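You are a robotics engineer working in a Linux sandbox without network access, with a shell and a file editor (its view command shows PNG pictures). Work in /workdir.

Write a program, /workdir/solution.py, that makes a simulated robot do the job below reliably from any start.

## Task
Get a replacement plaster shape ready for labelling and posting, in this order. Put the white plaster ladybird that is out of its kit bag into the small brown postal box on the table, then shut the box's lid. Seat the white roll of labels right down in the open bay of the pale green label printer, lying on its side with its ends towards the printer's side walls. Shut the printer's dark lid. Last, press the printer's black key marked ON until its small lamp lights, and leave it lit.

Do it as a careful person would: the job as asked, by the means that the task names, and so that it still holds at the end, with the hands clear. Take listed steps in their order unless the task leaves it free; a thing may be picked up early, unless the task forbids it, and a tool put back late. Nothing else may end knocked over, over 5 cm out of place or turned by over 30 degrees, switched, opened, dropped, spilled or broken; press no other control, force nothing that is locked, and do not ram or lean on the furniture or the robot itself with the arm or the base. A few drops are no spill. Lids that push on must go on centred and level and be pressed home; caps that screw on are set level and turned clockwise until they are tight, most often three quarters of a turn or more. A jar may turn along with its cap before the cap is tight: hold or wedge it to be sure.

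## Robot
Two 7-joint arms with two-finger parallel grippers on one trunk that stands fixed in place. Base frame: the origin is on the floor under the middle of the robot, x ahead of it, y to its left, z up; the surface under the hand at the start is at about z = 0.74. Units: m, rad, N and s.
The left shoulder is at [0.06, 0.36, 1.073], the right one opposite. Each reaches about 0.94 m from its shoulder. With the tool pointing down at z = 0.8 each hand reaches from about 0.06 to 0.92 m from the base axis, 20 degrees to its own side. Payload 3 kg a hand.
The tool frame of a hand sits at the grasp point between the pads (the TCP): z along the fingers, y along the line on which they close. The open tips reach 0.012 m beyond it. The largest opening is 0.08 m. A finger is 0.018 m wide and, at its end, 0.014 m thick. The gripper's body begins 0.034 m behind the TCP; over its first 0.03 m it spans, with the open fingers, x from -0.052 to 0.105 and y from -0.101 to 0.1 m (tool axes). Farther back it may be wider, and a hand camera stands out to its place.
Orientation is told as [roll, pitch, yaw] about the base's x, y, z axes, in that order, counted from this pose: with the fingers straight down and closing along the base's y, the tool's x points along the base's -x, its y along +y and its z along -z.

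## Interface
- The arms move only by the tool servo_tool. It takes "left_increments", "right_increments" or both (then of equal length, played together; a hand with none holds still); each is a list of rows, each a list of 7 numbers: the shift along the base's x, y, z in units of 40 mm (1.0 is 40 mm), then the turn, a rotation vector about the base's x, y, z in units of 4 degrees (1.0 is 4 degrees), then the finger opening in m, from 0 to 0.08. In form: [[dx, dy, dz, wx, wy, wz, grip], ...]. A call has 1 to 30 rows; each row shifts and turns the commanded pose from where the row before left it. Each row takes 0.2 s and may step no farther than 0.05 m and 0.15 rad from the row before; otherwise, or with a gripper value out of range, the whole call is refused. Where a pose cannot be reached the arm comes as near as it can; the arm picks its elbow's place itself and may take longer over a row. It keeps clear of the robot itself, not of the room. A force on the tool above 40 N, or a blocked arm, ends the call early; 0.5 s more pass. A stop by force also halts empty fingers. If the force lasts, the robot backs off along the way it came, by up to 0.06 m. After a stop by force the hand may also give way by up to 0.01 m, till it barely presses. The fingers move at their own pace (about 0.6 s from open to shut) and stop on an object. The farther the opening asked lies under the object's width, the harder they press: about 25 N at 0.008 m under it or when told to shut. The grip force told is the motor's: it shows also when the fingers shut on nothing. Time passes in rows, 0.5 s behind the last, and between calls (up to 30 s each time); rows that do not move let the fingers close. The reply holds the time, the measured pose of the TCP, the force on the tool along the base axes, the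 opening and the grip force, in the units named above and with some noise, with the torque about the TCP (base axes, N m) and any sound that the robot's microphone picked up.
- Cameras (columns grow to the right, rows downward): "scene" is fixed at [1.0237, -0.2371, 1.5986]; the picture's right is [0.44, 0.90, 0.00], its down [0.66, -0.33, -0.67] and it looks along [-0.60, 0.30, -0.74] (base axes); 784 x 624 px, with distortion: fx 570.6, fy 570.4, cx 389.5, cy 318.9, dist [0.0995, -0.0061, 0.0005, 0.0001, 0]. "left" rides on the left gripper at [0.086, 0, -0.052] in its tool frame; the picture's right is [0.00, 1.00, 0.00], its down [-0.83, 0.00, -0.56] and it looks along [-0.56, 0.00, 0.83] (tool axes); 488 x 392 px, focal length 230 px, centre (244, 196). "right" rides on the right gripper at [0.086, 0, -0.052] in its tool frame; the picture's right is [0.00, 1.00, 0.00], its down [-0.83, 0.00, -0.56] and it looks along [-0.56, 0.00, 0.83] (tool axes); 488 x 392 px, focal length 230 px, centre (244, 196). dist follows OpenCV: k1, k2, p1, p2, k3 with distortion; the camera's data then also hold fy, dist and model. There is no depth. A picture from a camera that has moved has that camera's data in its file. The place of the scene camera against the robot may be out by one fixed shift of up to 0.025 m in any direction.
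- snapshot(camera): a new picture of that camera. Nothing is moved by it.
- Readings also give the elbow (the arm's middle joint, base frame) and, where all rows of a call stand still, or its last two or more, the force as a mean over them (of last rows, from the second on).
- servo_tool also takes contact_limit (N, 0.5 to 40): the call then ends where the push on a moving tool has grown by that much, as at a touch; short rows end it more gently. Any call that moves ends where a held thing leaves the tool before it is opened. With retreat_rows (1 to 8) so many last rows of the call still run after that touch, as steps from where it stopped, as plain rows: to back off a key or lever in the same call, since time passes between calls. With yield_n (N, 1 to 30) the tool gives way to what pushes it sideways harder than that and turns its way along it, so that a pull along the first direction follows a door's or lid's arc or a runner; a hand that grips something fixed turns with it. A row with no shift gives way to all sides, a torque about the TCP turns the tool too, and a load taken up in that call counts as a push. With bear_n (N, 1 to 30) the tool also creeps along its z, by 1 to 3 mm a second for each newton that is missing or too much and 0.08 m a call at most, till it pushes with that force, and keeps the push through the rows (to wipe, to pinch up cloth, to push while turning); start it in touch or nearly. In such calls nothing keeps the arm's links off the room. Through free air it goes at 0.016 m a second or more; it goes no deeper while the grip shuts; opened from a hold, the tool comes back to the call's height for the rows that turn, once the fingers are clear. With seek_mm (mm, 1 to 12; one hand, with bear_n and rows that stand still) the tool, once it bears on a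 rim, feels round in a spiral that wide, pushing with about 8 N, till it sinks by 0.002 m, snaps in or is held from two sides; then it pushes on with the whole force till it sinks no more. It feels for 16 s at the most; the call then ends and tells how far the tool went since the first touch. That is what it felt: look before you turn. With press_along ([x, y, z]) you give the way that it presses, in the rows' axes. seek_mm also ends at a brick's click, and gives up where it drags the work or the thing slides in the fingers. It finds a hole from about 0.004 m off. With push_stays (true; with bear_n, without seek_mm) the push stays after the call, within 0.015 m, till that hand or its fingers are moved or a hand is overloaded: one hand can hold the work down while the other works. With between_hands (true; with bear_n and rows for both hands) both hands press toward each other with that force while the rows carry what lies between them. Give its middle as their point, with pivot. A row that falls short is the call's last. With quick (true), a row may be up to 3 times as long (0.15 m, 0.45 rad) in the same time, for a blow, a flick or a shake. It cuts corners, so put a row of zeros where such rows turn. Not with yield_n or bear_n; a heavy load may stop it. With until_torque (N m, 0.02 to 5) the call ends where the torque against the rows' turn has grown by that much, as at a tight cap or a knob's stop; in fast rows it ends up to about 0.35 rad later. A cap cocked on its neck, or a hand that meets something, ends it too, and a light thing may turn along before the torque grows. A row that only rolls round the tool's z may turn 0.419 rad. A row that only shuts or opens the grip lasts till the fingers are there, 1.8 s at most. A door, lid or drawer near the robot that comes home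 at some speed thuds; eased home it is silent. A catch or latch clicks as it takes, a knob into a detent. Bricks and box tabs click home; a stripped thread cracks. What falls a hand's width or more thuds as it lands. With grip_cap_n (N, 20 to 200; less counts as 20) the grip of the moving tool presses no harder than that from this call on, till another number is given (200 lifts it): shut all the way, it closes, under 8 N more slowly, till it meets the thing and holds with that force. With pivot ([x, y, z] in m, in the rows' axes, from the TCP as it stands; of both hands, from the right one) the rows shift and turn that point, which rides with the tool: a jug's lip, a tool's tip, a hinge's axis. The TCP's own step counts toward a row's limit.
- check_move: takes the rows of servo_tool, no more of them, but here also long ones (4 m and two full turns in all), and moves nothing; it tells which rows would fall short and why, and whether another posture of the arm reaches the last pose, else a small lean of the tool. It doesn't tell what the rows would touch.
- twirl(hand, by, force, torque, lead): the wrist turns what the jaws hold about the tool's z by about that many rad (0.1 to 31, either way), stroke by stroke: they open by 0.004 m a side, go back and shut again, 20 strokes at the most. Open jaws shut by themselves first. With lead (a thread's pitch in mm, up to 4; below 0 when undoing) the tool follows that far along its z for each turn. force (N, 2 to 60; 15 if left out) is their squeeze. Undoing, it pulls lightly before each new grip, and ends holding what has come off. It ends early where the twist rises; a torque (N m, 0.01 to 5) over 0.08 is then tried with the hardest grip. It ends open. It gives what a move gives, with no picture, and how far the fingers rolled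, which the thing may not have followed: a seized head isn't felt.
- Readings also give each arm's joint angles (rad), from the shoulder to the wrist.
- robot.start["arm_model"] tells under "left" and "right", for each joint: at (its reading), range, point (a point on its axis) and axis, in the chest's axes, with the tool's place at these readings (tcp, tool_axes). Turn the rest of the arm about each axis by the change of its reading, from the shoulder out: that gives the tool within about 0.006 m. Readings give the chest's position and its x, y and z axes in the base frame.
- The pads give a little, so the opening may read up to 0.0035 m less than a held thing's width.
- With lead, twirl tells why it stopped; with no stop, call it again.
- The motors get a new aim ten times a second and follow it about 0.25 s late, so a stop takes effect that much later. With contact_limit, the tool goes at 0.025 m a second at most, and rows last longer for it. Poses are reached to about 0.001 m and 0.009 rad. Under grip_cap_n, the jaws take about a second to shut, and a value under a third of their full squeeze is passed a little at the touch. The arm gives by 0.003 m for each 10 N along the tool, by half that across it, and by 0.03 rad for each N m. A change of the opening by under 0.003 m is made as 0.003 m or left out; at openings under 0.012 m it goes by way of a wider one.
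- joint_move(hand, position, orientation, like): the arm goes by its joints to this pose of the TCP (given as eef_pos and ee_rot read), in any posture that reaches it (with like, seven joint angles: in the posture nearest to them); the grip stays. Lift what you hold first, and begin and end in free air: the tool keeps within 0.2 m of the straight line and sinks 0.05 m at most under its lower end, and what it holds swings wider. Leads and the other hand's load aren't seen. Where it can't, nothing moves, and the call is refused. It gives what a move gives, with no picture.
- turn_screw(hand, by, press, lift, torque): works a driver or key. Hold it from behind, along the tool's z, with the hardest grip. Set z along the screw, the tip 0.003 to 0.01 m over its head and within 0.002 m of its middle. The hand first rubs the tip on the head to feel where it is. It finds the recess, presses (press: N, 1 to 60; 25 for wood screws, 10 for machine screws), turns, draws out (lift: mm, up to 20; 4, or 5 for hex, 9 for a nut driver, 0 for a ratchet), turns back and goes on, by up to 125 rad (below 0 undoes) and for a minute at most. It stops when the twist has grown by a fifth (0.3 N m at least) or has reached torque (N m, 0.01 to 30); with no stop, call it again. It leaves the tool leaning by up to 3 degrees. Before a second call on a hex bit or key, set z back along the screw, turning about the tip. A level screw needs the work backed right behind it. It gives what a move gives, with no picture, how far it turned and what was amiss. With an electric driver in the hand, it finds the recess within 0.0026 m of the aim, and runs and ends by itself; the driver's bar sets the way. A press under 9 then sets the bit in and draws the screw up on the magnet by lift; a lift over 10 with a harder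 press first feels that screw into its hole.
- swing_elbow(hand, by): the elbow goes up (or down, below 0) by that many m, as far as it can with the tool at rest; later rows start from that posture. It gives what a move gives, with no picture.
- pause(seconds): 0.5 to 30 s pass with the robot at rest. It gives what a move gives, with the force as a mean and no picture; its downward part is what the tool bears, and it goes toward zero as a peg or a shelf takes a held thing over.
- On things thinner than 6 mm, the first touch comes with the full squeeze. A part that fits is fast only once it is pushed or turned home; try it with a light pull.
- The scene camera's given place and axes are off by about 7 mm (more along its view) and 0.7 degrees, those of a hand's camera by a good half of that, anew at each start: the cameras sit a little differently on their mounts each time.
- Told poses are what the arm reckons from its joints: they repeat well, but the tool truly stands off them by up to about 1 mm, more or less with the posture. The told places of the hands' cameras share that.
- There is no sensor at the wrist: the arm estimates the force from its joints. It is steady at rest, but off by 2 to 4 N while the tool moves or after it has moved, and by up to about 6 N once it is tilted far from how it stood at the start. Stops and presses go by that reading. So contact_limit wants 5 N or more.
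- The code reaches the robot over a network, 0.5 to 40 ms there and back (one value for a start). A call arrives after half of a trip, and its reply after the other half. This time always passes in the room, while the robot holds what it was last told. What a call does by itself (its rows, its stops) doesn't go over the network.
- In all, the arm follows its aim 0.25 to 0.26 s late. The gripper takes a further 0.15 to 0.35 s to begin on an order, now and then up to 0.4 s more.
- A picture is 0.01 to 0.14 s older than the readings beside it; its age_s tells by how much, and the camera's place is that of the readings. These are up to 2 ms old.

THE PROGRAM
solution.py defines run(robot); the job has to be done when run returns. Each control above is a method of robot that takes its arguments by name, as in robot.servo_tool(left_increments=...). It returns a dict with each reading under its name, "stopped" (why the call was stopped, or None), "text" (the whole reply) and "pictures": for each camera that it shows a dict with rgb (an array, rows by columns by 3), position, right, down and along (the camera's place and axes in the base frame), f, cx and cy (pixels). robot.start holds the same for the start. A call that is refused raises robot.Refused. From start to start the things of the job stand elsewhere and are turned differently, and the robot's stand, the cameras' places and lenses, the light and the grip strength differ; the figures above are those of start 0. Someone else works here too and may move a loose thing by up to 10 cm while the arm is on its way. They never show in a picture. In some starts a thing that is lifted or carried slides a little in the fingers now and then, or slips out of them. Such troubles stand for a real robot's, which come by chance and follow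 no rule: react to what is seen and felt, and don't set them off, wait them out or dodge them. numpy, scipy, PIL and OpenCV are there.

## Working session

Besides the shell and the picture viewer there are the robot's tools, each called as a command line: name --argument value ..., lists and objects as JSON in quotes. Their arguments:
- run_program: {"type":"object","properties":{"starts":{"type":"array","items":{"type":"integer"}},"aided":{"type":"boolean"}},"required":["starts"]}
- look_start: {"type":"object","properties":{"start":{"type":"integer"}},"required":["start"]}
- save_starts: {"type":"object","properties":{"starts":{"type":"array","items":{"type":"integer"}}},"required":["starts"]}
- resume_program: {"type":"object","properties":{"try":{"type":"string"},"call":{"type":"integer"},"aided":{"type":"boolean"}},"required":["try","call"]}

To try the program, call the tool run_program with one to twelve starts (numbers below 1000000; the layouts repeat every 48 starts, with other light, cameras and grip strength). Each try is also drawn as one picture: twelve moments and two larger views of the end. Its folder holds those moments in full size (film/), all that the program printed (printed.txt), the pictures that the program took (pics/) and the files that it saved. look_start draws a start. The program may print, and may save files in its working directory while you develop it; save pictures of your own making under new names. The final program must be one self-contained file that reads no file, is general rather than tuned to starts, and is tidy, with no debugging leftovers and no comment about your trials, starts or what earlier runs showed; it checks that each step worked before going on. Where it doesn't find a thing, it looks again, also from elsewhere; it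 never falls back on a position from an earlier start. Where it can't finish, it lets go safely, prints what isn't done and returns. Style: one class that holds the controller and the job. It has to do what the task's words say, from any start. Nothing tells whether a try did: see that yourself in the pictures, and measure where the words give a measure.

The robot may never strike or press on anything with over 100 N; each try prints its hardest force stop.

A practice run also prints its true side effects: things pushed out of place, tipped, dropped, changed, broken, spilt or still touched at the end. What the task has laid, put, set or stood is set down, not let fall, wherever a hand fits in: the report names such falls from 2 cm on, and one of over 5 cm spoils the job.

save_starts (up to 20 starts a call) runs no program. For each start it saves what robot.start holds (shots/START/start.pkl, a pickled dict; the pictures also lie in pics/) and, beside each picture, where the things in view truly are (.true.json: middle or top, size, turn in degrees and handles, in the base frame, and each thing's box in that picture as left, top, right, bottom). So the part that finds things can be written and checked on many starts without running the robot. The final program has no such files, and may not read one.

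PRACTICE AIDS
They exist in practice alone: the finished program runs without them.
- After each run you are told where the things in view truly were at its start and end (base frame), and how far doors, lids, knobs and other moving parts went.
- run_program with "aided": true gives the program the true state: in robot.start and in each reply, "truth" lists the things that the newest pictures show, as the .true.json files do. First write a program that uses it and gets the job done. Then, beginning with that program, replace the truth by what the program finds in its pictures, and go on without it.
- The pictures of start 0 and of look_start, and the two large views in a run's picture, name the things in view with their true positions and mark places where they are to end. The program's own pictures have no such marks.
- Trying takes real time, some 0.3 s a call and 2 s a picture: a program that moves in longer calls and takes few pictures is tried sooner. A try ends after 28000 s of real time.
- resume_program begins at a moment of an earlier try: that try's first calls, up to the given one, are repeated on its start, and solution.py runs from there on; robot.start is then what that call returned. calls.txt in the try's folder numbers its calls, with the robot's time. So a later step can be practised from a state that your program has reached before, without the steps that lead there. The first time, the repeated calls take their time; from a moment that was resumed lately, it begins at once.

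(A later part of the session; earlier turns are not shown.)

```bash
            positions.append(on_table(place, position))
        return positions

    def plan_lid(self, kind):
        lid, place = LIDS[kind], self.places[kind]
        points = np.vstack([self.obstacles(without=kind), surface(self.solids(kind, with_lid=False), 0.009)])
        everything = self.obstacles()
        edge = on_table(place, lid_axes(self.lids[kind]) @ [0, -lid.push_radius, 0] + lid.hinge)
        outer = turn(place[2]) @ lid_axes(self.lids[kind])[:, 2]
        leans = [np.zeros(3)] + [size * DEG * turn(way * DEG)[:, 0] for size in (10, 20, 28, 35)
                                 for way in range(0, 360, 30)]
        options = []
        for yaw, lean, side in itertools.product(np.arange(0, 360, 30) * DEG, leans, lid.push_sides):
            axes = rotation(lean) @ nodded(place[2] + yaw, 0)
            if axes[:, 2] @ outer < np.sin(55 * DEG):
                cost = abs(np.sin(2 * yaw)) + 0.3 * abs(np.cos(yaw)) + 30 * abs(side)
                options.append(SimpleNamespace(axes=axes, side=side, extra=cost,
                                               cost=cost + np.linalg.norm(lean) / (10 * DEG)))

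        def extra_cost(option):
            if not self.options(HANDS, edge + turn(place[2])[:, 0] * option.side, option.axes, 0):
                return np.inf
            positions = self.lid_sweep(kind, option.axes, option.side)
            if positions is None:
                return np.inf

            def path_cost(way):
                way.poses = [np.array([*position, *way.pose[3:]]) for position in positions]
                way_in = self.way_in(way.pose, 0.04)
                return (self.strain(way.hand, way.poses + [raised(way.poses[-1], 0.06)], PALM, points)
                        + self.strain(way.hand, way_in, PALM + fingers(0), everything, 0.006)
                        + self.strain(way.hand, way.poses[:-3], fingers(0), points, 0.006))

            option.way = cheapest(self.options(HANDS, positions[0], option.axes, option.extra), path_cost)
            return np.inf if option.way is None else option.way.total - option.cost

        best = cheapest(options, extra_cost)
        return best and best.way

    def plan_key(self):
        """A pose in which one corner of the closed fingertips rests on the ON key."""
        place = self.places["printer"]
        points = self.obstacles()
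        corners = surface(fingers(0)[:2], 1.0)
        options = []
        for yaw, nod, cant in itertools.product(np.arange(0, 360, 15) * DEG, np.array([9, -9, 18, -18]) * DEG,
                                                np.array([7, -7]) * DEG):
            axes = nodded(place[2] + yaw, nod, cant)
            corner = corners[np.argmin(corners @ axes[2])]
            position = on_table(place, ON_KEY) - axes @ (corner * [0.8, 0.85, 1])
            if gap_to((on_table(place, [GO_KEY]) - position) @ axes, fingers(0))[0] > 0.025:
                options += self.options(HANDS, position, axes, 0.5 * abs(wrap(yaw - 90 * DEG)))
        return cheapest(options, lambda o: self.strain(
            o.hand, [raised(o.pose, h) for h in np.arange(0, 0.1, 0.02)], PALM, points))

    def plan_roll_stand(self, grasp, load):
        """Where to lay the roll so that the hand that reaches the bay can take it by its ends."""
        old = self.places["roll"]
        points = self.obstacles(without="roll")
        hands = [hand for hand in HANDS if self.plan_into_bay([hand])]
        printer = self.places["printer"]
        axes, offset = tool_axes(grasp.pose), grasp.pose[:3] - origin_of(old)
        options = []
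        for spot in self.free_spots():
            for swing in np.arange(-180, 180, 20) * DEG:
                cost = 4 * np.linalg.norm(spot - old[:2]) + 4 * np.linalg.norm(spot - printer[:2]) + 0.2 * abs(swing)
                options += self.options([grasp.hand], origin_of(spot) + turn(swing) @ offset, turn(swing) @ axes,
                                        cost, place=np.array([*spot, old[2] + swing]))

        def extra_cost(option):
            cost = self.strain(grasp.hand, self.way_in(option.pose, HOVER), PALM + fingers(grasp.opening), points)
            if not np.isfinite(cost):
                return cost
            self.places["roll"] = option.place
            regrasp = self.plan_grasp("roll", self.roll_end_grasps(hands))
            self.places["roll"] = old
            return np.inf if regrasp is None else cost + max(0, regrasp.total - 1.5)

        return cheapest(options, extra_cost)

    # ------------------------------------------------------------ the job
    def inspect(self, kind, hands=HANDS):
        """Look at a thing from close by and note where it is."""
        for attempt in range(3):
            if attempt or kind not in self.places:
                self.search(kind)
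            target = on_table(self.places[kind], VIEW_POINTS[kind])
            view = self.plan_view(target, VIEW_HEIGHTS[kind], hands) or self.plan_view(target, 0.3)
            if view is not None:
                self.use(view.hand)
                self.grip[view.hand] = OPEN
                self.travel(view.hand, view.pose)
                if self.watch(kind, view.hand):
                    return
        raise RuntimeError(f"the {kind} could not be seen from close by")

    def watch(self, kind, hand):
        """Measure a thing's place with the hand's camera until it is at rest; says whether it was seen."""
        for _ in range(6):
            place = self.measure(kind, hand)
            if place is None:
                return False
            shift = np.linalg.norm(place[:2] - self.places[kind][:2])
            self.places[kind] = place
            if shift < 0.004:
                break
            self.reading = self.robot.pause(seconds=0.5)
        return True

    def pick(self, kind, plan):
        """Grasp a thing and lift it a little; returns the grasp, or None if plan() finds none."""
        for _ in range(8):
            grasp = plan()
            if grasp is None:
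                return None
            hand, planned = grasp.hand, self.places[kind]
            self.use(hand)
            self.grip[hand] = grasp.opening
            if not self.travel(hand, backed(grasp.pose, HOVER)) or not self.watch(kind, hand):
                self.inspect(kind)
                continue
            place = self.places[kind]
            swing = wrap(place[2] - planned[2], np.pi) if kind == "roll" else 0.0
            if np.linalg.norm(place[:2] - planned[:2]) > 0.008 or abs(swing) > 6 * DEG:
                continue
            position = origin_of(place) + turn(swing) @ (grasp.pose[:3] - origin_of(planned))
            grasp.pose = tool_pose(position, turn(swing) @ tool_axes(grasp.pose), grasp.pose[3])
            if self.close_on(kind, grasp):
                return grasp
            self.set_grip(hand, grasp.opening)
            self.move(hand, [backed(self.pose(hand), HOVER)], NEAR)
            if not self.watch(kind, hand):
                self.inspect(kind)
        raise RuntimeError(f"the {kind} could not be picked up")

    def close_on(self, kind, grasp):
        """Go down round the thing, make sure that it is still there, grip and lift; says whether it is held."""
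        hand = grasp.hand
        if self.move(hand, [backed(grasp.pose, 0.03), grasp.pose], NEAR, contact_limit=7):
            return False
        if not self.arrived(hand, grasp.pose, 0.0007):
            self.move(hand, [grasp.pose], CREEP)
        place = self.measure(kind, hand)
        if place is not None and np.linalg.norm(place[:2] - self.places[kind][:2]) > 0.005:
            return False
        self.set_grip(hand, 0.0)
        if not self.holds(grasp):
            return False
        grasp.pose = self.pose(hand)
        self.move(hand, [raised(grasp.pose, 0.015)], NEAR)
        return self.holds(grasp)

    def holds(self, grasp):
        return grasp.size[0] < self.width(grasp.hand) < grasp.size[1]

    def load_of(self, kind, grasp):
        """The held thing as a solid on the tool."""
        points = (on_table(self.places[kind], HULLS[kind]) - grasp.pose[:3]) @ tool_axes(grasp.pose)
        low, high = points.min(0), points.max(0)
        return SimpleNamespace(kind=kind, points=points, hang=high[2], solid=cuboid(*np.c_[low, high].ravel()))

    def lost(self, kind, hand):
        """Note that a thing has left the fingers, and find it again."""
        print(f"The {kind} slipped out of the fingers; looking for it.")
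        self.places[kind] = np.array([*self.pose(hand)[:2], self.places[kind][2]])
        self.inspect(kind)

    def pack_ladybird(self):
        for _ in range(5):
            self.inspect("ladybird")
            if self.in_box():
                del self.places["ladybird"]
                return
            grasp = self.pick("ladybird", lambda: self.plan_grasp("ladybird", self.ladybird_grasps()))
            if grasp is None:
                raise RuntimeError("no hand can grasp the ladybird where it lies")
            hand, load = grasp.hand, self.load_of("ladybird", grasp)
            goal = self.plan_into_box(hand, np.arcsin(tool_axes(grasp.pose)[2, 0]))
            if goal is None:
                raise RuntimeError("the hand cannot reach into the box")
            self.travel(hand, raised(goal.pose, 0.075), load)
            if not self.holds(grasp):
                self.lost("ladybird", hand)
                continue
            self.watch("box", hand)
            self.touch(hand, goal.pose, 0.005, 6)
            self.move(hand, [raised(self.pose(hand), 0.001)], CREEP)
            self.set_grip(hand, 0.05)
            self.places["ladybird"] = np.array([*goal.pose[:2], 0])
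            self.move(hand, [raised(goal.pose, 0.075)], NEAR)
        raise RuntimeError("the ladybird is not in the box")

    def in_box(self):
        box = self.places["box"]
        x, y, _ = (origin_of(self.places["ladybird"]) - origin_of(box)) @ turn(box[2])
        return abs(x) < 0.07 and abs(y) < 0.06

    def shut_lid(self, kind):
        for _ in range(3):
            self.inspect(kind)
            if self.lids[kind] < 2 * DEG:
                return
            sweep = self.plan_lid(kind)
            if sweep is None:
                raise RuntimeError(f"no hand can get behind the lid of the {kind}")
            hand, poses = sweep.hand, sweep.poses
            self.use(hand)
            self.grip[hand] = 0.0
            self.travel(hand, backed(poses[0], 0.04))
            if not self.move(hand, poses[:1], NEAR, contact_limit=7):
                if not self.move(hand, poses[1:-1], NEAR):
                    print("lid touch", self.touch(hand, poses[-1], 0.005, 10), self.heard)
            self.move(hand, [backed(self.pose(hand), 0.05)], LOADED)
        raise RuntimeError(f"the lid of the {kind} is not shut")

    def lay_roll_within_reach(self):
        grasp = self.pick("roll", lambda: self.plan_grasp("roll", self.roll_waist_grasps() + self.roll_end_grasps()))
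        if grasp is None:
            raise RuntimeError("no hand can grasp the roll where it lies")
        hand, load = grasp.hand, self.load_of("roll", grasp)
        goal = self.plan_roll_stand(grasp, load)
        if goal is None:
            raise RuntimeError("there is no free place to lay the roll")
        self.travel(hand, raised(goal.pose, 0.015), load)
        if not self.holds(grasp):
            self.lost("roll", hand)
            return
        self.touch(hand, goal.pose, 0.004, 6)
        self.set_grip(hand, grasp.opening)
        self.places["roll"] = goal.place
        self.move(hand, [backed(self.pose(hand), HOVER)], NEAR)

    def load_roll(self):
        for _ in range(7):
            self.inspect("roll")
            if self.in_bay():
                del self.places["roll"]
                return
            hands = [hand for hand in HANDS if self.plan_into_bay([hand])]
            if not hands:
                raise RuntimeError("no hand reaches the printer's bay")
            grasp = self.pick("roll", lambda: self.plan_grasp("roll", self.roll_end_grasps(hands)))
            if grasp is None:
                self.lay_roll_within_reach()
                continue
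            hand, load = grasp.hand, self.load_of("roll", grasp)
            goal = self.plan_into_bay([hand])
            self.travel(hand, raised(goal.pose, 0.06), load)
            if not self.holds(grasp):
                self.lost("roll", hand)
                continue
            self.watch("printer", hand)
            goal = self.plan_into_bay([hand])
            self.move(hand, [raised(goal.pose, 0.06)], NEAR)
            print("rim touch", self.touch(hand, goal.pose, 0.003, 6))
            self.set_grip(hand, 0.074)
            self.places["roll"] = self.places["printer"].copy()
            self.move(hand, [raised(goal.pose, 0.06)], NEAR)
        raise RuntimeError("the roll is not in the bay")

    def in_bay(self):
        return np.linalg.norm(self.places["roll"][:2] - self.places["printer"][:2]) < 0.02

    def switch_on(self):
        press = self.plan_key()
        if press is None:
            raise RuntimeError("no hand reaches the ON key")
        hand = press.hand
        self.use(hand)
        self.grip[hand] = 0.0
        self.travel(hand, raised(press.pose, 0.05))
        self.watch("printer", hand)
        press = self.plan_key()
        self.heard = ""
        print("key touch", self.touch(hand, press.pose, 0.006, 8), self.heard)
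        self.move(hand, [raised(press.pose, 0.05)], NEAR)
        self.watch("printer", hand)

    def work(self):
        self.survey()
        self.pack_ladybird()
        self.shut_lid("box")
        self.load_roll()
        self.shut_lid("printer")
        self.switch_on()
        for hand in HANDS:
            self.park(hand)

    def survey(self):
        for kind in ("printer", "box", "roll", "ladybird"):
            self.search(kind)
        for hand in HANDS[::-1]:
            self.use(hand)
            for twists, height in (((-1.2, -0.9, -0.6), 0.23), ((0, 0.3, -0.3), 0.33), ((1.2, 0.9, 0.6), 0.23)):
                view = self.plan_view(on_table(self.places["printer"], LAMP), height, [hand], twists)
                if view is not None:
                    self.travel(hand, view.pose)
                    self.measure("printer", hand)
        self.inspect("box")
        self.inspect("roll")


HOVER = 0.05
ROLL_DEPTH = TIP + ROLL_RADIUS - 0.007
VIEW_POINTS = {"box": [0, 0.01, 0.045], "printer": [0, -0.03, RIM], "roll": [0, 0, 2 * ROLL_RADIUS], "ladybird": [0, 0, 0.013]}
VIEW_HEIGHTS = {"box": 0.27, "printer": 0.22, "roll": 0.2, "ladybird": 0.2}
E
cat > build.sh <<'E'
cd /workdir; cat part_geo.py part_vis.py part_job.py > job.py
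E
sh build.sh
cat > tools/layouts.py <<'E'
import json,numpy as np
def things(s):
    T={}
    for c in ['scene','left','right']:
        for t in json.load(open(f'/workdir/shots/{s}/pics/000_{c}.true.json'))['things']:
            T.setdefault(t['name']+('_site' if t['name']=='postal box' and 'top' in t else ''),t)
    return T
def places(T):
    P={}
    r=np.radians
    if 'plaster ladybird' in T: t=T['plaster ladybird']; P['ladybird']=np.array([*t['centre'][:2],r(t['yaw'])])
    if 'label roll' in T: t=T['label roll']; P['roll']=np.array([*t['centre'][:2],r(t['yaw'])])
    if 'postal box_site' in T: t=T['postal box_site']; P['box']=np.array([*t['top'][:2],r(t['yaw'])])
    elif 'postal box' in T: t=T['postal box']; P['box']=np.array([*t['centre'][:2],r(t['yaw'])])
    elif 'postal box lid' in T:
        t=T['postal box lid']; y=np.arctan2(-t['axis'][1],-t['axis'][0]); P['box']=np.array([t['pivot'][0]+.0675*np.sin(y),t['pivot'][1]-.0675*np.cos(y),y])
    if 'label roll bay' in T: t=T['label roll bay']; P['printer']=np.array([*t['top'][:2],r(t['yaw'])])
    elif 'label printer' in T: t=T['label printer']; y=r(t['yaw']); P['printer']=np.array([t['centre'][0]-.0414*np.sin(y),t['centre'][1]+.0414*np.cos(y),y])
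    elif 'printer lid' in T:
        t=T['printer lid']; y=np.arctan2(-t['axis'][1],-t['axis'][0]); P['printer']=np.array([t['pivot'][0]+.039*np.sin(y),t['pivot'][1]-.039*np.cos(y),y])
    return P
E
cat > tools/plantest.py <<'E'
import sys,pickle,time; sys.path[:0]=['/workdir','/workdir/tools']
from job import *; from layouts import *
def f(o):
    if o is None: return 'NONE'
    return '%s l%2d t%+.1f c%.1f'%(o.hand[0],round(np.linalg.norm(o.pose[4:])/DEG),arm_shape(o.hand,o.pose)[3],o.total)
for s in (map(int,sys.argv[1:]) if sys.argv[1:] else range(48)):
    t0=time.time()
    j=Job(SimpleNamespace(start=pickle.load(open(f'shots/{s}/start.pkl','rb')))); j.places=places(things(s))
    g=j.plan_grasp('ladybird',j.ladybird_grasps()); b=g and j.plan_into_box(g.hand,np.arcsin(tool_axes(g.pose)[2,0])); del j.places['ladybird']
    l=j.plan_lid('box'); j.lids['box']=0
    bay={h:j.plan_into_bay([h]) for h in HANDS}; hs=[h for h in HANDS if bay[h]]
    r=j.plan_grasp('roll',j.roll_end_grasps(hs)); w=None if r else j.plan_grasp('roll',j.roll_waist_grasps()+j.roll_end_grasps()); del j.places['roll']
    p=j.plan_lid('printer'); j.lids['printer']=0; k=j.plan_key()
    print(s,'bug',f(g),'in',f(b),'lid',f(l),'| bay',f(bay['left']),f(bay['right']),'roll',f(r),'' if r else f(w),'| lid',f(p),'key',f(k),'%.0fs'%(time.time()-t0),flush=True)
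E
OMP_NUM_THREADS=1 timeout 550 python3 tools/plantest.py
```

```text
0 bug l l 0 t-0.1 c0.0 in l l 0 t-0.4 c1.0 lid r l10 t-1.2 c1.9 | bay l l 4 t-3.1 c1.3 r l 4 t+2.1 c2.5 roll l l 0 t-0.5 c0.1  | lid l l 0 t-0.1 c1.1 key l l11 t-2.9 c1.9 1s
1 bug l l 0 t-0.3 c0.1 in l l 0 t-3.4 c2.0 lid r l10 t+0.6 c1.7 | bay l l 4 t-2.9 c1.2 r l 4 t+2.3 c1.7 roll l l 0 t-0.4 c1.1  | lid l l 0 t+0.3 c1.2 key l l11 t-2.7 c1.8 1s
2 bug l l 0 t+0.1 c0.0 in l l 0 t-0.0 c0.9 lid r l10 t-0.9 c1.8 | bay l l25 t+0.2 c3.1 r l20 t-0.9 c3.9 roll l l16 t-0.7 c2.4  | lid NONE key l l11 t+0.1 c1.8 2s
3 bug l l 0 t-0.1 c0.0 in l l 0 t-2.2 c1.4 lid l l10 t-2.0 c1.9 | bay l l 4 t-2.4 c1.1 r l 4 t+2.8 c1.8 roll NONE r l21 t-0.6 c3.9 | lid l l 0 t+0.8 c1.3 key l l11 t-2.2 c1.7 2s
4 bug l l38 t+0.5 c8.1 in l l 0 t-0.1 c5.7 lid r l10 t-0.9 c2.4 | bay l l 4 t-1.6 c0.9 r l20 t+0.4 c3.2 roll l l 0 t+1.4 c0.3  | lid l l 0 t-1.4 c1.4 key l l11 t-1.4 c1.5 4s
5 bug l l 0 t-1.5 c0.8 in l l 0 t+1.2 c1.2 lid l l10 t+1.0 c1.3 | bay l l 4 t-0.4 c0.6 r l 4 t-1.6 c1.5 roll NONE l l10 t-0.1 c2.0 | lid l l 0 t-0.3 c1.2 key l l11 t-0.3 c1.2 1s
6 bug l l24 t-1.1 c3.2 in l l 0 t-1.4 c4.2 lid l l10 t-1.2 c1.3 | bay l l 4 t-2.4 c1.1 NONE roll l l 0 t-1.5 c1.6  | lid l l 0 t+0.9 c1.3 key l l11 t-2.2 c1.7 2s
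7 bug l l 0 t-0.3 c0.1 in l l 0 t-2.4 c1.5 lid l l10 t-2.2 c1.7 | bay NONE r l 4 t+3.0 c1.8 roll NONE l l 0 t-0.4 c0.1 | lid r l 0 t-0.2 c1.8 key r l11 t+2.9 c2.5 1s
8 bug l l16 t-0.1 c4.5 in l l 0 t-3.3 c3.7 lid r l20 t+0.6 c2.7 | bay l l 8 t-0.6 c1.0 r l 5 t-1.5 c4.1 roll l l32 t+0.2 c7.0  | lid r l10 t-1.3 c3.0 key l l11 t-0.6 c1.3 4s
9 bug l l 0 t-0.1 c0.0 in l l 0 t-2.8 c1.6 lid l l10 t-3.0 c1.7 | bay l l16 t-0.8 c2.7 r l 4 t-1.8 c1.5 roll l l 0 t-0.0 c0.0  | lid r l 0 t-1.6 c2.1 key r l11 t-1.6 c2.1 1s
10 bug l l 0 t-0.1 c0.0 in l l 0 t-1.0 c1.1 lid l l10 t-0.9 c1.8 | bay l l 4 t+0.9 c0.7 r l 4 t-0.3 c1.2 roll NONE NONE | lid r l 0 t-0.2 c1.7 key l l11 t+0.7 c1.3 2s
11 bug l l38 t+1.8 c7.0 in l l 0 t-3.0 c6.4 lid l l10 t-3.3 c1.8 | bay NONE r l20 t+1.1 c3.6 roll NONE l l16 t-0.6 c2.0 | lid r l 0 t+1.4 c2.1 key r l11 t-1.8 c2.2 2s
12 bug l l 0 t+0.0 c0.0 in l l 0 t+1.7 c1.6 lid r l10 t+0.4 c1.8 | bay l l 4 t-0.3 c0.6 r l 4 t-1.4 c1.4 roll l l 0 t-1.2 c0.3  | lid r l 0 t-1.2 c2.0 key l l11 t-0.2 c1.2 2s
13 bug NONE in NONE lid l l10 t-1.4 c1.4 | bay l l20 t-0.9 c2.9 r l 4 t+1.0 c1.4 roll l l 0 t+1.2 c0.3  | lid l l 0 t-1.2 c1.4 key l l11 t+1.7 c1.7 2s
14 bug l l 0 t-0.1 c0.0 in l l 0 t-1.5 c1.3 lid l l20 t-0.9 c2.2 | bay l l 4 t-1.6 c0.9 r l20 t+0.3 c3.1 roll r l 0 t-0.1 c0.6  | lid l l 0 t-1.4 c1.5 key l l11 t-1.4 c1.5 3s
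15 bug l l 0 t+0.5 c0.1 in l l 0 t-0.0 c0.9 lid r l10 t-0.8 c3.0 | bay l l 4 t-2.5 c1.1 r l 4 t+2.5 c1.7 roll l l 0 t+0.3 c0.1  | lid l l 0 t+0.8 c1.3 key l l11 t-2.2 c1.7 4s
16 bug l l 0 t-0.0 c0.0 in l l 0 t-3.2 c1.7 lid r l10 t+0.9 c2.6 | bay l l 4 t-2.7 c1.2 r l 4 t+2.6 c1.7 roll l l 0 t+0.9 c0.2  | lid l l 0 t+0.5 c1.2 key l l11 t-2.5 c1.8 2s
17 bug l l 8 t-0.3 c4.0 in l l 0 t-0.6 c2.0 lid r l20 t-1.0 c2.8 | bay l l 4 t-2.1 c1.0 r l 4 t+3.0 c1.8 roll l l 0 t-0.9 c0.2  | lid l l 0 t+1.3 c1.4 key l l11 t-1.9 c1.6 4s
18 bug l l 0 t-0.1 c0.0 in l l 0 t-2.1 c1.4 lid l l10 t-1.9 c1.5 | bay l l20 t-1.1 c2.7 r l 4 t+0.9 c1.3 roll NONE NONE | lid l l 0 t-1.4 c1.5 key l l11 t+1.8 c1.6 1s
19 bug l l 0 t+0.5 c0.9 in l l 0 t-2.7 c1.6 lid l l10 t-2.8 c1.7 | bay l l25 t+1.5 c5.6 r l 4 t+0.3 c1.2 roll l l16 t+0.2 c1.8  | lid r l10 t+0.2 c3.3 key l l11 t+1.0 c1.5 3s
20 bug l l 0 t-1.3 c0.3 in l l 0 t-0.1 c0.9 lid r l10 t-1.1 c1.9 | bay l l20 t-0.4 c2.6 r l 4 t+1.5 c1.5 roll l l 0 t+0.0 c0.1  | lid l l 0 t-0.6 c1.3 key l l11 t+1.7 c2.0 2s
21 bug l l 0 t-0.1 c0.0 in l l 0 t-3.2 c2.0 lid r l10 t+0.5 c1.7 | bay l l 4 t+1.4 c0.9 r l 8 t+0.4 c1.9 roll l l 0 t-1.6 c0.4  | lid l l 0 t+1.2 c1.4 key l l11 t+1.3 c1.5 1s
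22 bug l l 0 t-0.1 c0.0 in l l 0 t-0.3 c1.0 lid r l10 t-1.3 c2.0 | bay l l 4 t+1.5 c0.9 r l 8 t+0.5 c1.9 roll l l 0 t-2.0 c0.6  | lid l l 0 t+1.3 c1.4 key l l11 t+1.3 c1.5 2s
23 bug NONE in NONE lid r l10 t-0.8 c2.0 | bay l l 4 t-1.7 c0.9 r l16 t+0.4 c8.4 roll l l 0 t+1.0 c0.2  | lid l l 0 t-1.5 c1.5 key l l11 t-1.6 c1.5 2s
24 bug l l38 t+1.3 c7.1 in l l 0 t-0.3 c5.7 lid l l10 t-0.4 c1.3 | bay l l20 t-0.6 c3.4 NONE roll l l 0 t-1.1 c0.3  | lid l l 0 t-0.8 c1.3 key l l11 t+1.6 c1.9 2s
25 bug l l16 t-0.0 c2.8 in l l 0 t+1.2 c3.2 lid l l10 t+1.1 c1.3 | bay l l35 t-1.1 c6.5 r l 4 t-1.7 c1.5 roll l l 0 t-1.4 c0.4  | lid r l 0 t-1.5 c2.1 key r l11 t-1.6 c2.1 2s
26 bug l l 0 t+0.0 c0.0 in l l 0 t-1.8 c1.3 lid l l10 t-1.6 c1.7 | bay NONE NONE roll NONE l l28 t-2.9 c4.4 | lid r l10 t-0.0 c3.0 key NONE 3s
27 bug l l 0 t+0.0 c0.0 in l l 0 t-1.5 c1.3 lid l l10 t-1.3 c1.3 | bay l l20 t-0.6 c2.6 r l 4 t+1.2 c1.4 roll l l 0 t-0.1 c0.0  | lid l l 0 t-0.9 c1.3 key l l11 t+1.7 c1.8 1s
28 bug l l 0 t-0.1 c0.0 in l l 0 t+0.9 c1.1 lid l l10 t+0.8 c2.0 | bay l l20 t-0.6 c2.6 r l 4 t+1.3 c1.4 roll l l16 t+1.2 c3.1  | lid l l 0 t-0.8 c1.3 key l l11 t+1.8 c1.9 3s
29 bug l l 0 t+0.0 c0.0 in l l 0 t-0.4 c1.0 lid l l10 t-0.4 c1.1 | bay l l20 t-0.1 c2.2 r l 4 t-1.1 c1.4 roll l l 0 t+0.9 c0.5  | lid r l 0 t-0.9 c1.9 key l l11 t-0.1 c1.2 1s
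30 bug l l16 t-2.6 c2.8 in l l 0 t+1.7 c3.6 lid l l20 t+1.2 c2.3 | bay l l 4 t-1.6 c0.9 r l20 t+0.5 c3.8 roll l l 0 t-0.8 c0.2  | lid l l 0 t-1.4 c1.5 key l l11 t-1.4 c1.5 4s
31 bug l l 0 t+0.1 c0.0 in l l 0 t+0.4 c1.0 lid r l20 t-0.4 c2.7 | bay l l 4 t-3.1 c1.3 r l 4 t+2.1 c1.6 roll l l16 t-0.7 c2.7  | lid l l 0 t-0.1 c1.1 key l l11 t-3.0 c1.9 3s
32 bug l l 0 t+0.0 c0.0 in l l 0 t-2.8 c1.6 lid l l20 t-2.0 c2.5 | bay l l20 t-0.9 c2.7 r l 4 t+1.0 c1.4 roll l l 0 t+0.8 c0.2  | lid l l 0 t-1.2 c1.4 key l l11 t+1.7 c1.7 4s
33 bug l l 0 t+0.0 c0.0 in l l 0 t-0.1 c0.9 lid r l10 t-0.8 c2.0 | bay l l35 t+0.5 c4.7 r l 4 t-0.6 c1.3 roll l l32 t+0.7 c4.3  | lid r l28 t-0.2 c5.1 key r l11 t-0.6 c1.9 4s
34 bug l l 0 t-0.1 c0.0 in l l 0 t+0.4 c1.0 lid r l10 t-0.5 c2.5 | bay l l25 t+0.3 c2.8 r l16 t-0.8 c3.1 roll NONE NONE | lid NONE key l l11 t+0.1 c1.4 3s
35 bug l l 0 t+0.0 c0.0 in l l 0 t-2.7 c1.6 lid l l10 t-2.9 c1.9 | bay NONE r l 4 t+0.4 c1.3 roll r l 0 t-1.6 c1.6  | lid NONE key r l11 t+0.2 c1.8 3s
36 bug l l 0 t+0.0 c0.0 in l l 0 t-0.1 c0.9 lid r l10 t-0.9 c2.0 | bay l l 4 t+1.6 c0.9 r l 4 t+0.6 c1.2 roll l l 8 t-2.4 c6.7  | lid l l 0 t+1.4 c1.5 key l l11 t+1.5 c1.5 2s
37 bug l l16 t-0.1 c1.9 in l l 0 t+1.5 c3.3 lid l l20 t+1.2 c2.3 | bay NONE r l 4 t-1.4 c1.4 roll r l 0 t-1.0 c1.5  | lid r l 0 t-1.2 c2.0 key r l11 t-1.3 c2.1 4s
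38 bug l l 8 t+1.7 c1.2 in l l 0 t+1.0 c2.1 lid l l10 t+0.8 c1.2 | bay l l20 t-0.4 c2.1 r l 4 t-1.3 c1.4 roll l l 0 t-0.5 c0.1  | lid r l 0 t-1.1 c2.0 key l l11 t-0.3 c1.2 2s
39 bug l l 0 t+0.3 c0.1 in l l 0 t-0.8 c1.1 lid l l10 t-0.7 c1.3 | bay NONE r l 4 t+2.6 c1.8 roll NONE l l16 t-0.6 c2.3 | lid r l 0 t-0.6 c1.9 key r l11 t+2.5 c2.4 2s
40 bug l l38 t+1.6 c7.2 in l l 0 t-2.6 c6.7 lid l l10 t-3.2 c2.3 | bay l l 4 t-0.5 c0.6 r l 4 t-1.7 c1.5 roll r l24 t-1.5 c4.6  | lid l l 0 t-0.4 c1.3 key l l11 t-0.4 c1.2 5s
41 bug l l 0 t+0.0 c0.0 in l l 0 t-2.8 c1.6 lid l l10 t-2.9 c2.3 | bay l l12 t-0.2 c1.6 r l 4 t-1.2 c1.4 roll NONE NONE | lid r l 0 t-1.0 c2.0 key l l11 t-0.1 c1.2 3s
42 bug l l 8 t+0.7 c1.0 in l l 0 t-1.4 c2.2 lid l l10 t-1.2 c1.3 | bay l l20 t-0.6 c2.6 r l 4 t+1.2 c1.4 roll r l 0 t+1.3 c0.9  | lid l l 0 t-0.9 c1.3 key l l11 t+1.7 c1.8 2s
43 bug l l 0 t-0.0 c0.0 in l l 0 t-0.0 c0.9 lid l l10 t-0.2 c1.3 | bay l l 4 t-0.6 c0.6 r l 4 t-1.6 c1.5 roll l l 0 t+0.3 c0.1  | lid r l 0 t-1.4 c2.1 key l l11 t-0.5 c1.3 2s
44 bug l l 0 t+0.0 c0.0 in l l 0 t-2.1 c1.4 lid l l10 t-1.9 c1.5 | bay NONE r l 4 t+1.6 c2.0 roll r l16 t-0.2 c4.7  | lid r l 0 t+1.4 c2.1 key r l11 t+1.5 c2.1 2s
45 bug l l16 t-0.8 c4.9 in l l 0 t-3.4 c3.7 lid r l10 t+0.9 c2.1 | bay l l20 t-0.7 c2.6 r l 4 t+1.2 c1.4 roll NONE r l20 t+0.0 c3.5 | lid l l 0 t-1.0 c1.4 key l l11 t+1.6 c1.8 3s
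46 bug l l 0 t+0.1 c0.0 in l l 0 t-2.7 c1.6 lid l l10 t-2.8 c1.7 | bay NONE r l 8 t-1.2 c3.0 roll NONE NONE | lid r l20 t-0.9 c3.9 key r l19 t-0.5 c3.0 4s
47 bug l l 8 t-0.0 c1.6 in l l 0 t-1.0 c2.1 lid l l10 t-0.8 c1.4 | bay l l20 t-0.7 c2.6 r l 4 t+1.1 c1.4 roll l l 0 t-1.2 c0.3  | lid l l 0 t-1.1 c1.4 key l l11 t+1.7 c1.7 2s
```

```bash
cd /workdir && ls && cat build.sh && cat part_geo.py
```

```text
__pycache__
base.py
build.sh
job.py
part_geo.py
part_job.py
part_vis.py
pics
runs
shots
solution.py
start0
tools
v
cd /workdir; cat part_geo.py part_vis.py part_job.py > job.py
"""Pack the plaster ladybird, load the label printer and switch it on.

The place of a thing on the table is [x, y, yaw].  The pose of a tool is
[x, y, z, yaw, lean_x, lean_y]: fingers down, turned by yaw, then leant by a
level rotation vector.  A solid is a cuboid: (centre, half sizes, axes).
"""
import itertools
from types import SimpleNamespace

import cv2
import numpy as np
from scipy.spatial.transform import Rotation

TABLE = 0.74
UP = np.array([0.0, 0.0, 1.0])
DEG = np.pi / 180

# ---------------------------------------------------------------- the robot
HANDS = ("left", "right")
SHOULDER = {"left": np.array([0.06, 0.36, 1.073]), "right": np.array([0.06, -0.36, 1.073])}
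REST = {"left": np.array([0.40, 0.47, 1.12, 0.3, 0, 0]), "right": np.array([0.40, -0.47, 1.12, -0.3, 0, 0])}
WRIST_TURN = {"left": (-3.40, 1.85), "right": (-1.85, 3.40)}
WRIST_REACH = 0.707
UPPER_ARM, FOREARM, ARM_RADIUS = 0.3266, 0.3928, 0.065
FINGERS_DOWN = np.diag([-1.0, 1.0, -1.0])
OPEN, TIP, PAD = 0.08, 0.012, 0.009
CAMERA_PLACE = np.array([0.086, 0.0, -0.052])
CAMERA_AXES = np.array([[0, 1, 0], [-0.827, 0, -0.562], [-0.562, 0, 0.827]]).T
FREE, LOADED, NEAR, CREEP = 0.04, 0.02, 0.008, 0.001    # metres a row

# --------------------------------------------------------------- the things
# Box and printer: the origin lies under the middle of the hollow, y points to the hinge.
BOX_FLOOR = 0.004
RIM, BAY_FLOOR = 0.070, 0.012
ON_KEY, GO_KEY, LAMP = np.array([[-0.03, -0.055, 0.072], [0.03, -0.055, 0.072], [0, -0.055, 0.0705]])
KEY_RADIUS = 0.0085
ROLL_LENGTH, ROLL_RADIUS = 0.064, 0.0235
LADYBIRD_SIZE = np.array([0.033, 0.037, 0.013])
LIDS = {
    "box": SimpleNamespace(hinge=np.array([0, 0.0675, 0.047]), length=0.137, face=0.001, open=130 * DEG,
                           push_radius=0.118, push_sides=(0.0, -0.025, 0.025)),
    "printer": SimpleNamespace(hinge=np.array([0, 0.039, 0.072]), length=0.072, face=0.003, open=110 * DEG,
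                               push_radius=0.056, push_sides=(-0.037, 0.037)),
}


# ----------------------------------------------------------------- geometry
def rotation(vector):
    return Rotation.from_rotvec(vector).as_matrix()


def turn(yaw):
    c, s = np.cos(yaw), np.sin(yaw)
    return np.array([[c, -s, 0], [s, c, 0], [0, 0, 1]])


def wrap(angle, period=2 * np.pi):
    return (angle + period / 2) % period - period / 2


def unit(vectors):
    return vectors / np.maximum(np.linalg.norm(vectors, axis=-1, keepdims=True), 1e-9)


def origin_of(place):
    return np.array([place[0], place[1], TABLE])


def on_table(place, points):
    """Points of a thing's own frame in the base frame."""
    return np.asarray(points) @ turn(place[2]).T + origin_of(place)


def tool_axes(pose):
    return rotation([pose[4], pose[5], 0]) @ turn(pose[3]) @ FINGERS_DOWN


def tool_pose(position, axes, near_yaw=0.0):
    z = axes[:, 2]
    lean = unit(np.array([z[1], -z[0], 0])) * np.arccos(np.clip(-z[2], -1, 1))
    level = rotation(-lean) @ axes @ FINGERS_DOWN
    yaw = near_yaw + wrap(np.arctan2(level[1, 0], level[0, 0]) - near_yaw)
    return np.array([*position, yaw, lean[0], lean[1]])


def nodded(yaw, nod, cant=0.0):
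    """Tool axes leant about the closing line (nod > 0 lifts the camera), then about the level line across it."""
    return turn(yaw) @ rotation([cant, 0, 0]) @ rotation([0, nod, 0]) @ FINGERS_DOWN


def shifted(pose, shift):
    return pose + np.array([*shift, 0, 0, 0])


def raised(pose, height):
    return shifted(pose, height * UP)


def backed(pose, distance):
    return shifted(pose, -distance * tool_axes(pose)[:, 2])


def between(poses, step, turn_step):
    """Poses along the straight lines through the given ones, without the first."""
    out = []
    for a, b in zip(poses, poses[1:]):
        swing = abs(b[3] - a[3]) + np.linalg.norm(b[4:] - a[4:])
        count = max(1, int(np.ceil(max(np.linalg.norm(b[:3] - a[:3]) / step, swing / turn_step))))
        out += [a + (b - a) * k / count for k in range(1, count + 1)]
    return out


def cuboid(x0, x1, y0, y1, z0, z1):
    low, high = np.array([x0, y0, z0]), np.array([x1, y1, z1])
    return (low + high) / 2, np.abs(high - low) / 2, np.eye(3)


def placed(solids, axes, origin):
    return [(axes @ centre + origin, half, axes @ own) for centre, half, own in solids]


def surface(solids, spacing):
    """Points on the faces of the solids, their corners included."""
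    out = []
    for centre, half, axes in solids:
        lines = [np.linspace(-h, h, int(np.ceil(2 * h / spacing)) + 1) for h in half]
        grid = np.stack(np.meshgrid(*lines), -1).reshape(-1, 3)
        out.append(grid[(np.abs(grid) > half - 1e-9).any(1)] @ axes.T + centre)
    return np.vstack(out)


def gap_to(points, solids):
    """The least distance of each point from the solids."""
    gaps = [np.linalg.norm(np.maximum(np.abs((points - centre) @ axes) - half, 0), axis=1)
            for centre, half, axes in solids]
    return np.min(gaps, axis=0)


def gap_to_line(points, a, b):
    along = np.clip((points - a) @ (b - a) / ((b - a) @ (b - a)), 0, 1)
    return np.linalg.norm(points - a - along[:, None] * (b - a), axis=1)


def hidden(points, eye, solids, margin):
    """Which points the solids, grown by margin, hide from the eye."""
    covered = np.zeros(len(points), bool)
    for centre, half, axes in solids:
        start, way = (eye - centre) @ axes, (points - eye) @ axes
        size = np.maximum(half + margin, 1e-5)
        way = np.where(np.abs(way) < 1e-9, 1e-9, way)
        a, b = (-size - start) / way, (size - start) / way
        enter, leave = np.minimum(a, b).max(1), np.maximum(a, b).min(1)
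        covered |= (enter < leave) & (leave > 0) & (enter < 1)
    return covered


def rings(radii, levels, count=24):
    """Level ellipses with the given pairs of half axes."""
    t = np.linspace(0, 2 * np.pi, count, endpoint=False)
    return np.vstack([np.c_[a * np.cos(t), b * np.sin(t), np.full(count, z)] for (a, b), z in zip(radii, levels)])


# ------------------------------------------------------------------- shapes
PALM = [cuboid(-0.022, 0.022, -0.104, 0.104, -0.060, -0.034), cuboid(-0.033, 0.033, -0.107, 0.107, -0.110, -0.060),
        cuboid(-0.053, -0.020, -0.016, 0.016, -0.082, -0.034), cuboid(0.068, 0.108, -0.018, 0.018, -0.080, -0.035),
        cuboid(0.030, 0.075, -0.008, 0.008, -0.098, -0.060), cuboid(-0.080, 0.0, -0.090, 0.090, -0.145, -0.105),
        cuboid(-0.050, 0.050, -0.050, 0.050, -0.280, -0.100)]
PALM_CORNERS = surface(PALM, 1.0)


def fingers(opening):
    parts = [(PAD, 0.0, 0.014, -0.007, TIP), (0.0105, 0.006, 0.021, -0.018, -0.007),
             (0.0105, 0.0, 0.027, -0.036, -0.018)]
    return [cuboid(-x, x, side * (opening / 2 + y0), side * (opening / 2 + y1), z0, z1)
            for x, y0, y1, z0, z1 in parts for side in (-1, 1)]


def lid_axes(angle):
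    """Columns: along the hinge, from the free edge to the hinge, out of the outer face."""
    return rotation([-angle, 0, 0])


def lid_solids(kind, angle):
    lid = LIDS[kind]
    if kind == "box":
        parts = [cuboid(-0.08, 0.08, -lid.length, 0, -0.001, lid.face),
                 cuboid(-0.075, 0.075, -0.131, -0.129, -0.019, 0)]
    else:
        parts = [cuboid(-0.052, 0.052, -lid.length, 0, 0, lid.face),
                 cuboid(-0.02, 0.02, -0.072, -0.064, lid.face, 0.009)]
    return placed(parts, lid_axes(angle), lid.hinge)


BODIES = {
    "box": [cuboid(-0.08, 0.08, -0.0675, 0.0675, 0, BOX_FLOOR),
            cuboid(-0.08, 0.08, -0.0675, -0.065, 0, 0.045), cuboid(-0.08, 0.08, 0.065, 0.0675, 0, 0.045),
            cuboid(-0.08, -0.0775, -0.0675, 0.0675, 0, 0.045), cuboid(0.0775, 0.08, -0.0675, 0.0675, 0, 0.045)],
    "printer": [cuboid(-0.052, 0.052, -0.073, 0.04, 0, BAY_FLOOR), cuboid(-0.052, 0.052, -0.073, -0.033, 0, RIM),
                cuboid(-0.052, -0.044, -0.033, 0.04, 0, RIM), cuboid(0.044, 0.052, -0.033, 0.04, 0, RIM),
                cuboid(-0.052, 0.052, 0.033, 0.04, 0, RIM), cuboid(-0.022, 0.022, -0.123, -0.073, 0, 0.022)],
}
ROLL_HULL = (rings([(ROLL_RADIUS, ROLL_RADIUS)] * 5, np.linspace(-0.5, 0.5, 5) * ROLL_LENGTH, 32)[:, [2, 0, 1]]
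             + ROLL_RADIUS * UP)
HULLS = {
    "roll": ROLL_HULL,
    "ladybird": rings(np.outer([0.5, 0.49, 0.42, 0.25], LADYBIRD_SIZE[:2]), [0, 0.005, 0.010, 0.013]),
}


def arm_shape(hand, pose):
    """Wrist centre, elbow (taken as up), the wrist's distance from the shoulder and the last joint's turn."""
    axes = tool_axes(pose)
    z, ahead = axes[:, 2], -axes[:, 0]
    foot = pose[:3] - 0.207 * z
    forearm = unit(foot - SHOULDER[hand])
    for _ in range(2):
        out = unit(forearm - (forearm @ z) * z)
        wrist = foot - 0.088 * out
        reach = np.linalg.norm(wrist - SHOULDER[hand])
        line = unit(wrist - SHOULDER[hand])
        along = (reach ** 2 + UPPER_ARM ** 2 - FOREARM ** 2) / (2 * reach)
        rise = np.sqrt(max(UPPER_ARM ** 2 - along ** 2, 0))
        elbow = SHOULDER[hand] + along * line + rise * unit(UP - line[2] * line)
        forearm = unit(wrist - elbow)
    plain = pose[3] - np.arctan2(line[1], line[0])
    twist = plain + wrap(np.arctan2(-np.cross(out, ahead) @ z, out @ ahead) - plain)
    return wrist, elbow, reach, twist


def clearance(hand, pose, solids, points):
    """The least gap between the points and the arm with these solids on its tool."""
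    if not len(points):
        return np.inf
    axes = tool_axes(pose)
    wrist, elbow, _, _ = arm_shape(hand, pose)
    gap = min(gap_to_line(points, wrist, elbow).min(),
              gap_to_line(points, wrist, pose[:3] - 0.207 * axes[:, 2]).min()) - ARM_RADIUS
    near = points[np.linalg.norm(points - pose[:3], axis=1) < 0.24]
    return min(gap, gap_to((near - pose[:3]) @ axes, solids).min()) if len(near) else gap


def with_turns(hand, position, axes):
    """The poses with these axes that the last joint can take: none, one or two."""
    bearing = position - SHOULDER[hand]
    pose = tool_pose(position, axes, np.arctan2(bearing[1], bearing[0]))
    twist = arm_shape(hand, pose)[3]
    low, high = WRIST_TURN[hand]
    return [pose + [0, 0, 0, k, 0, 0] for k in (0, -2 * np.pi, 2 * np.pi) if low < twist + k < high]


def cheapest(options, extra_cost):
    """The option whose cost plus extra_cost (costly to work out, inf if ruled out) is least, or None."""
    best = None
    for option in sorted(options, key=lambda o: o.cost):
        if best is not None and option.cost >= best.total:
            break
        option.total = option.cost + extra_cost(option)
        if option.total < (np.inf if best is None else best.total):
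            best = option
    return best
```

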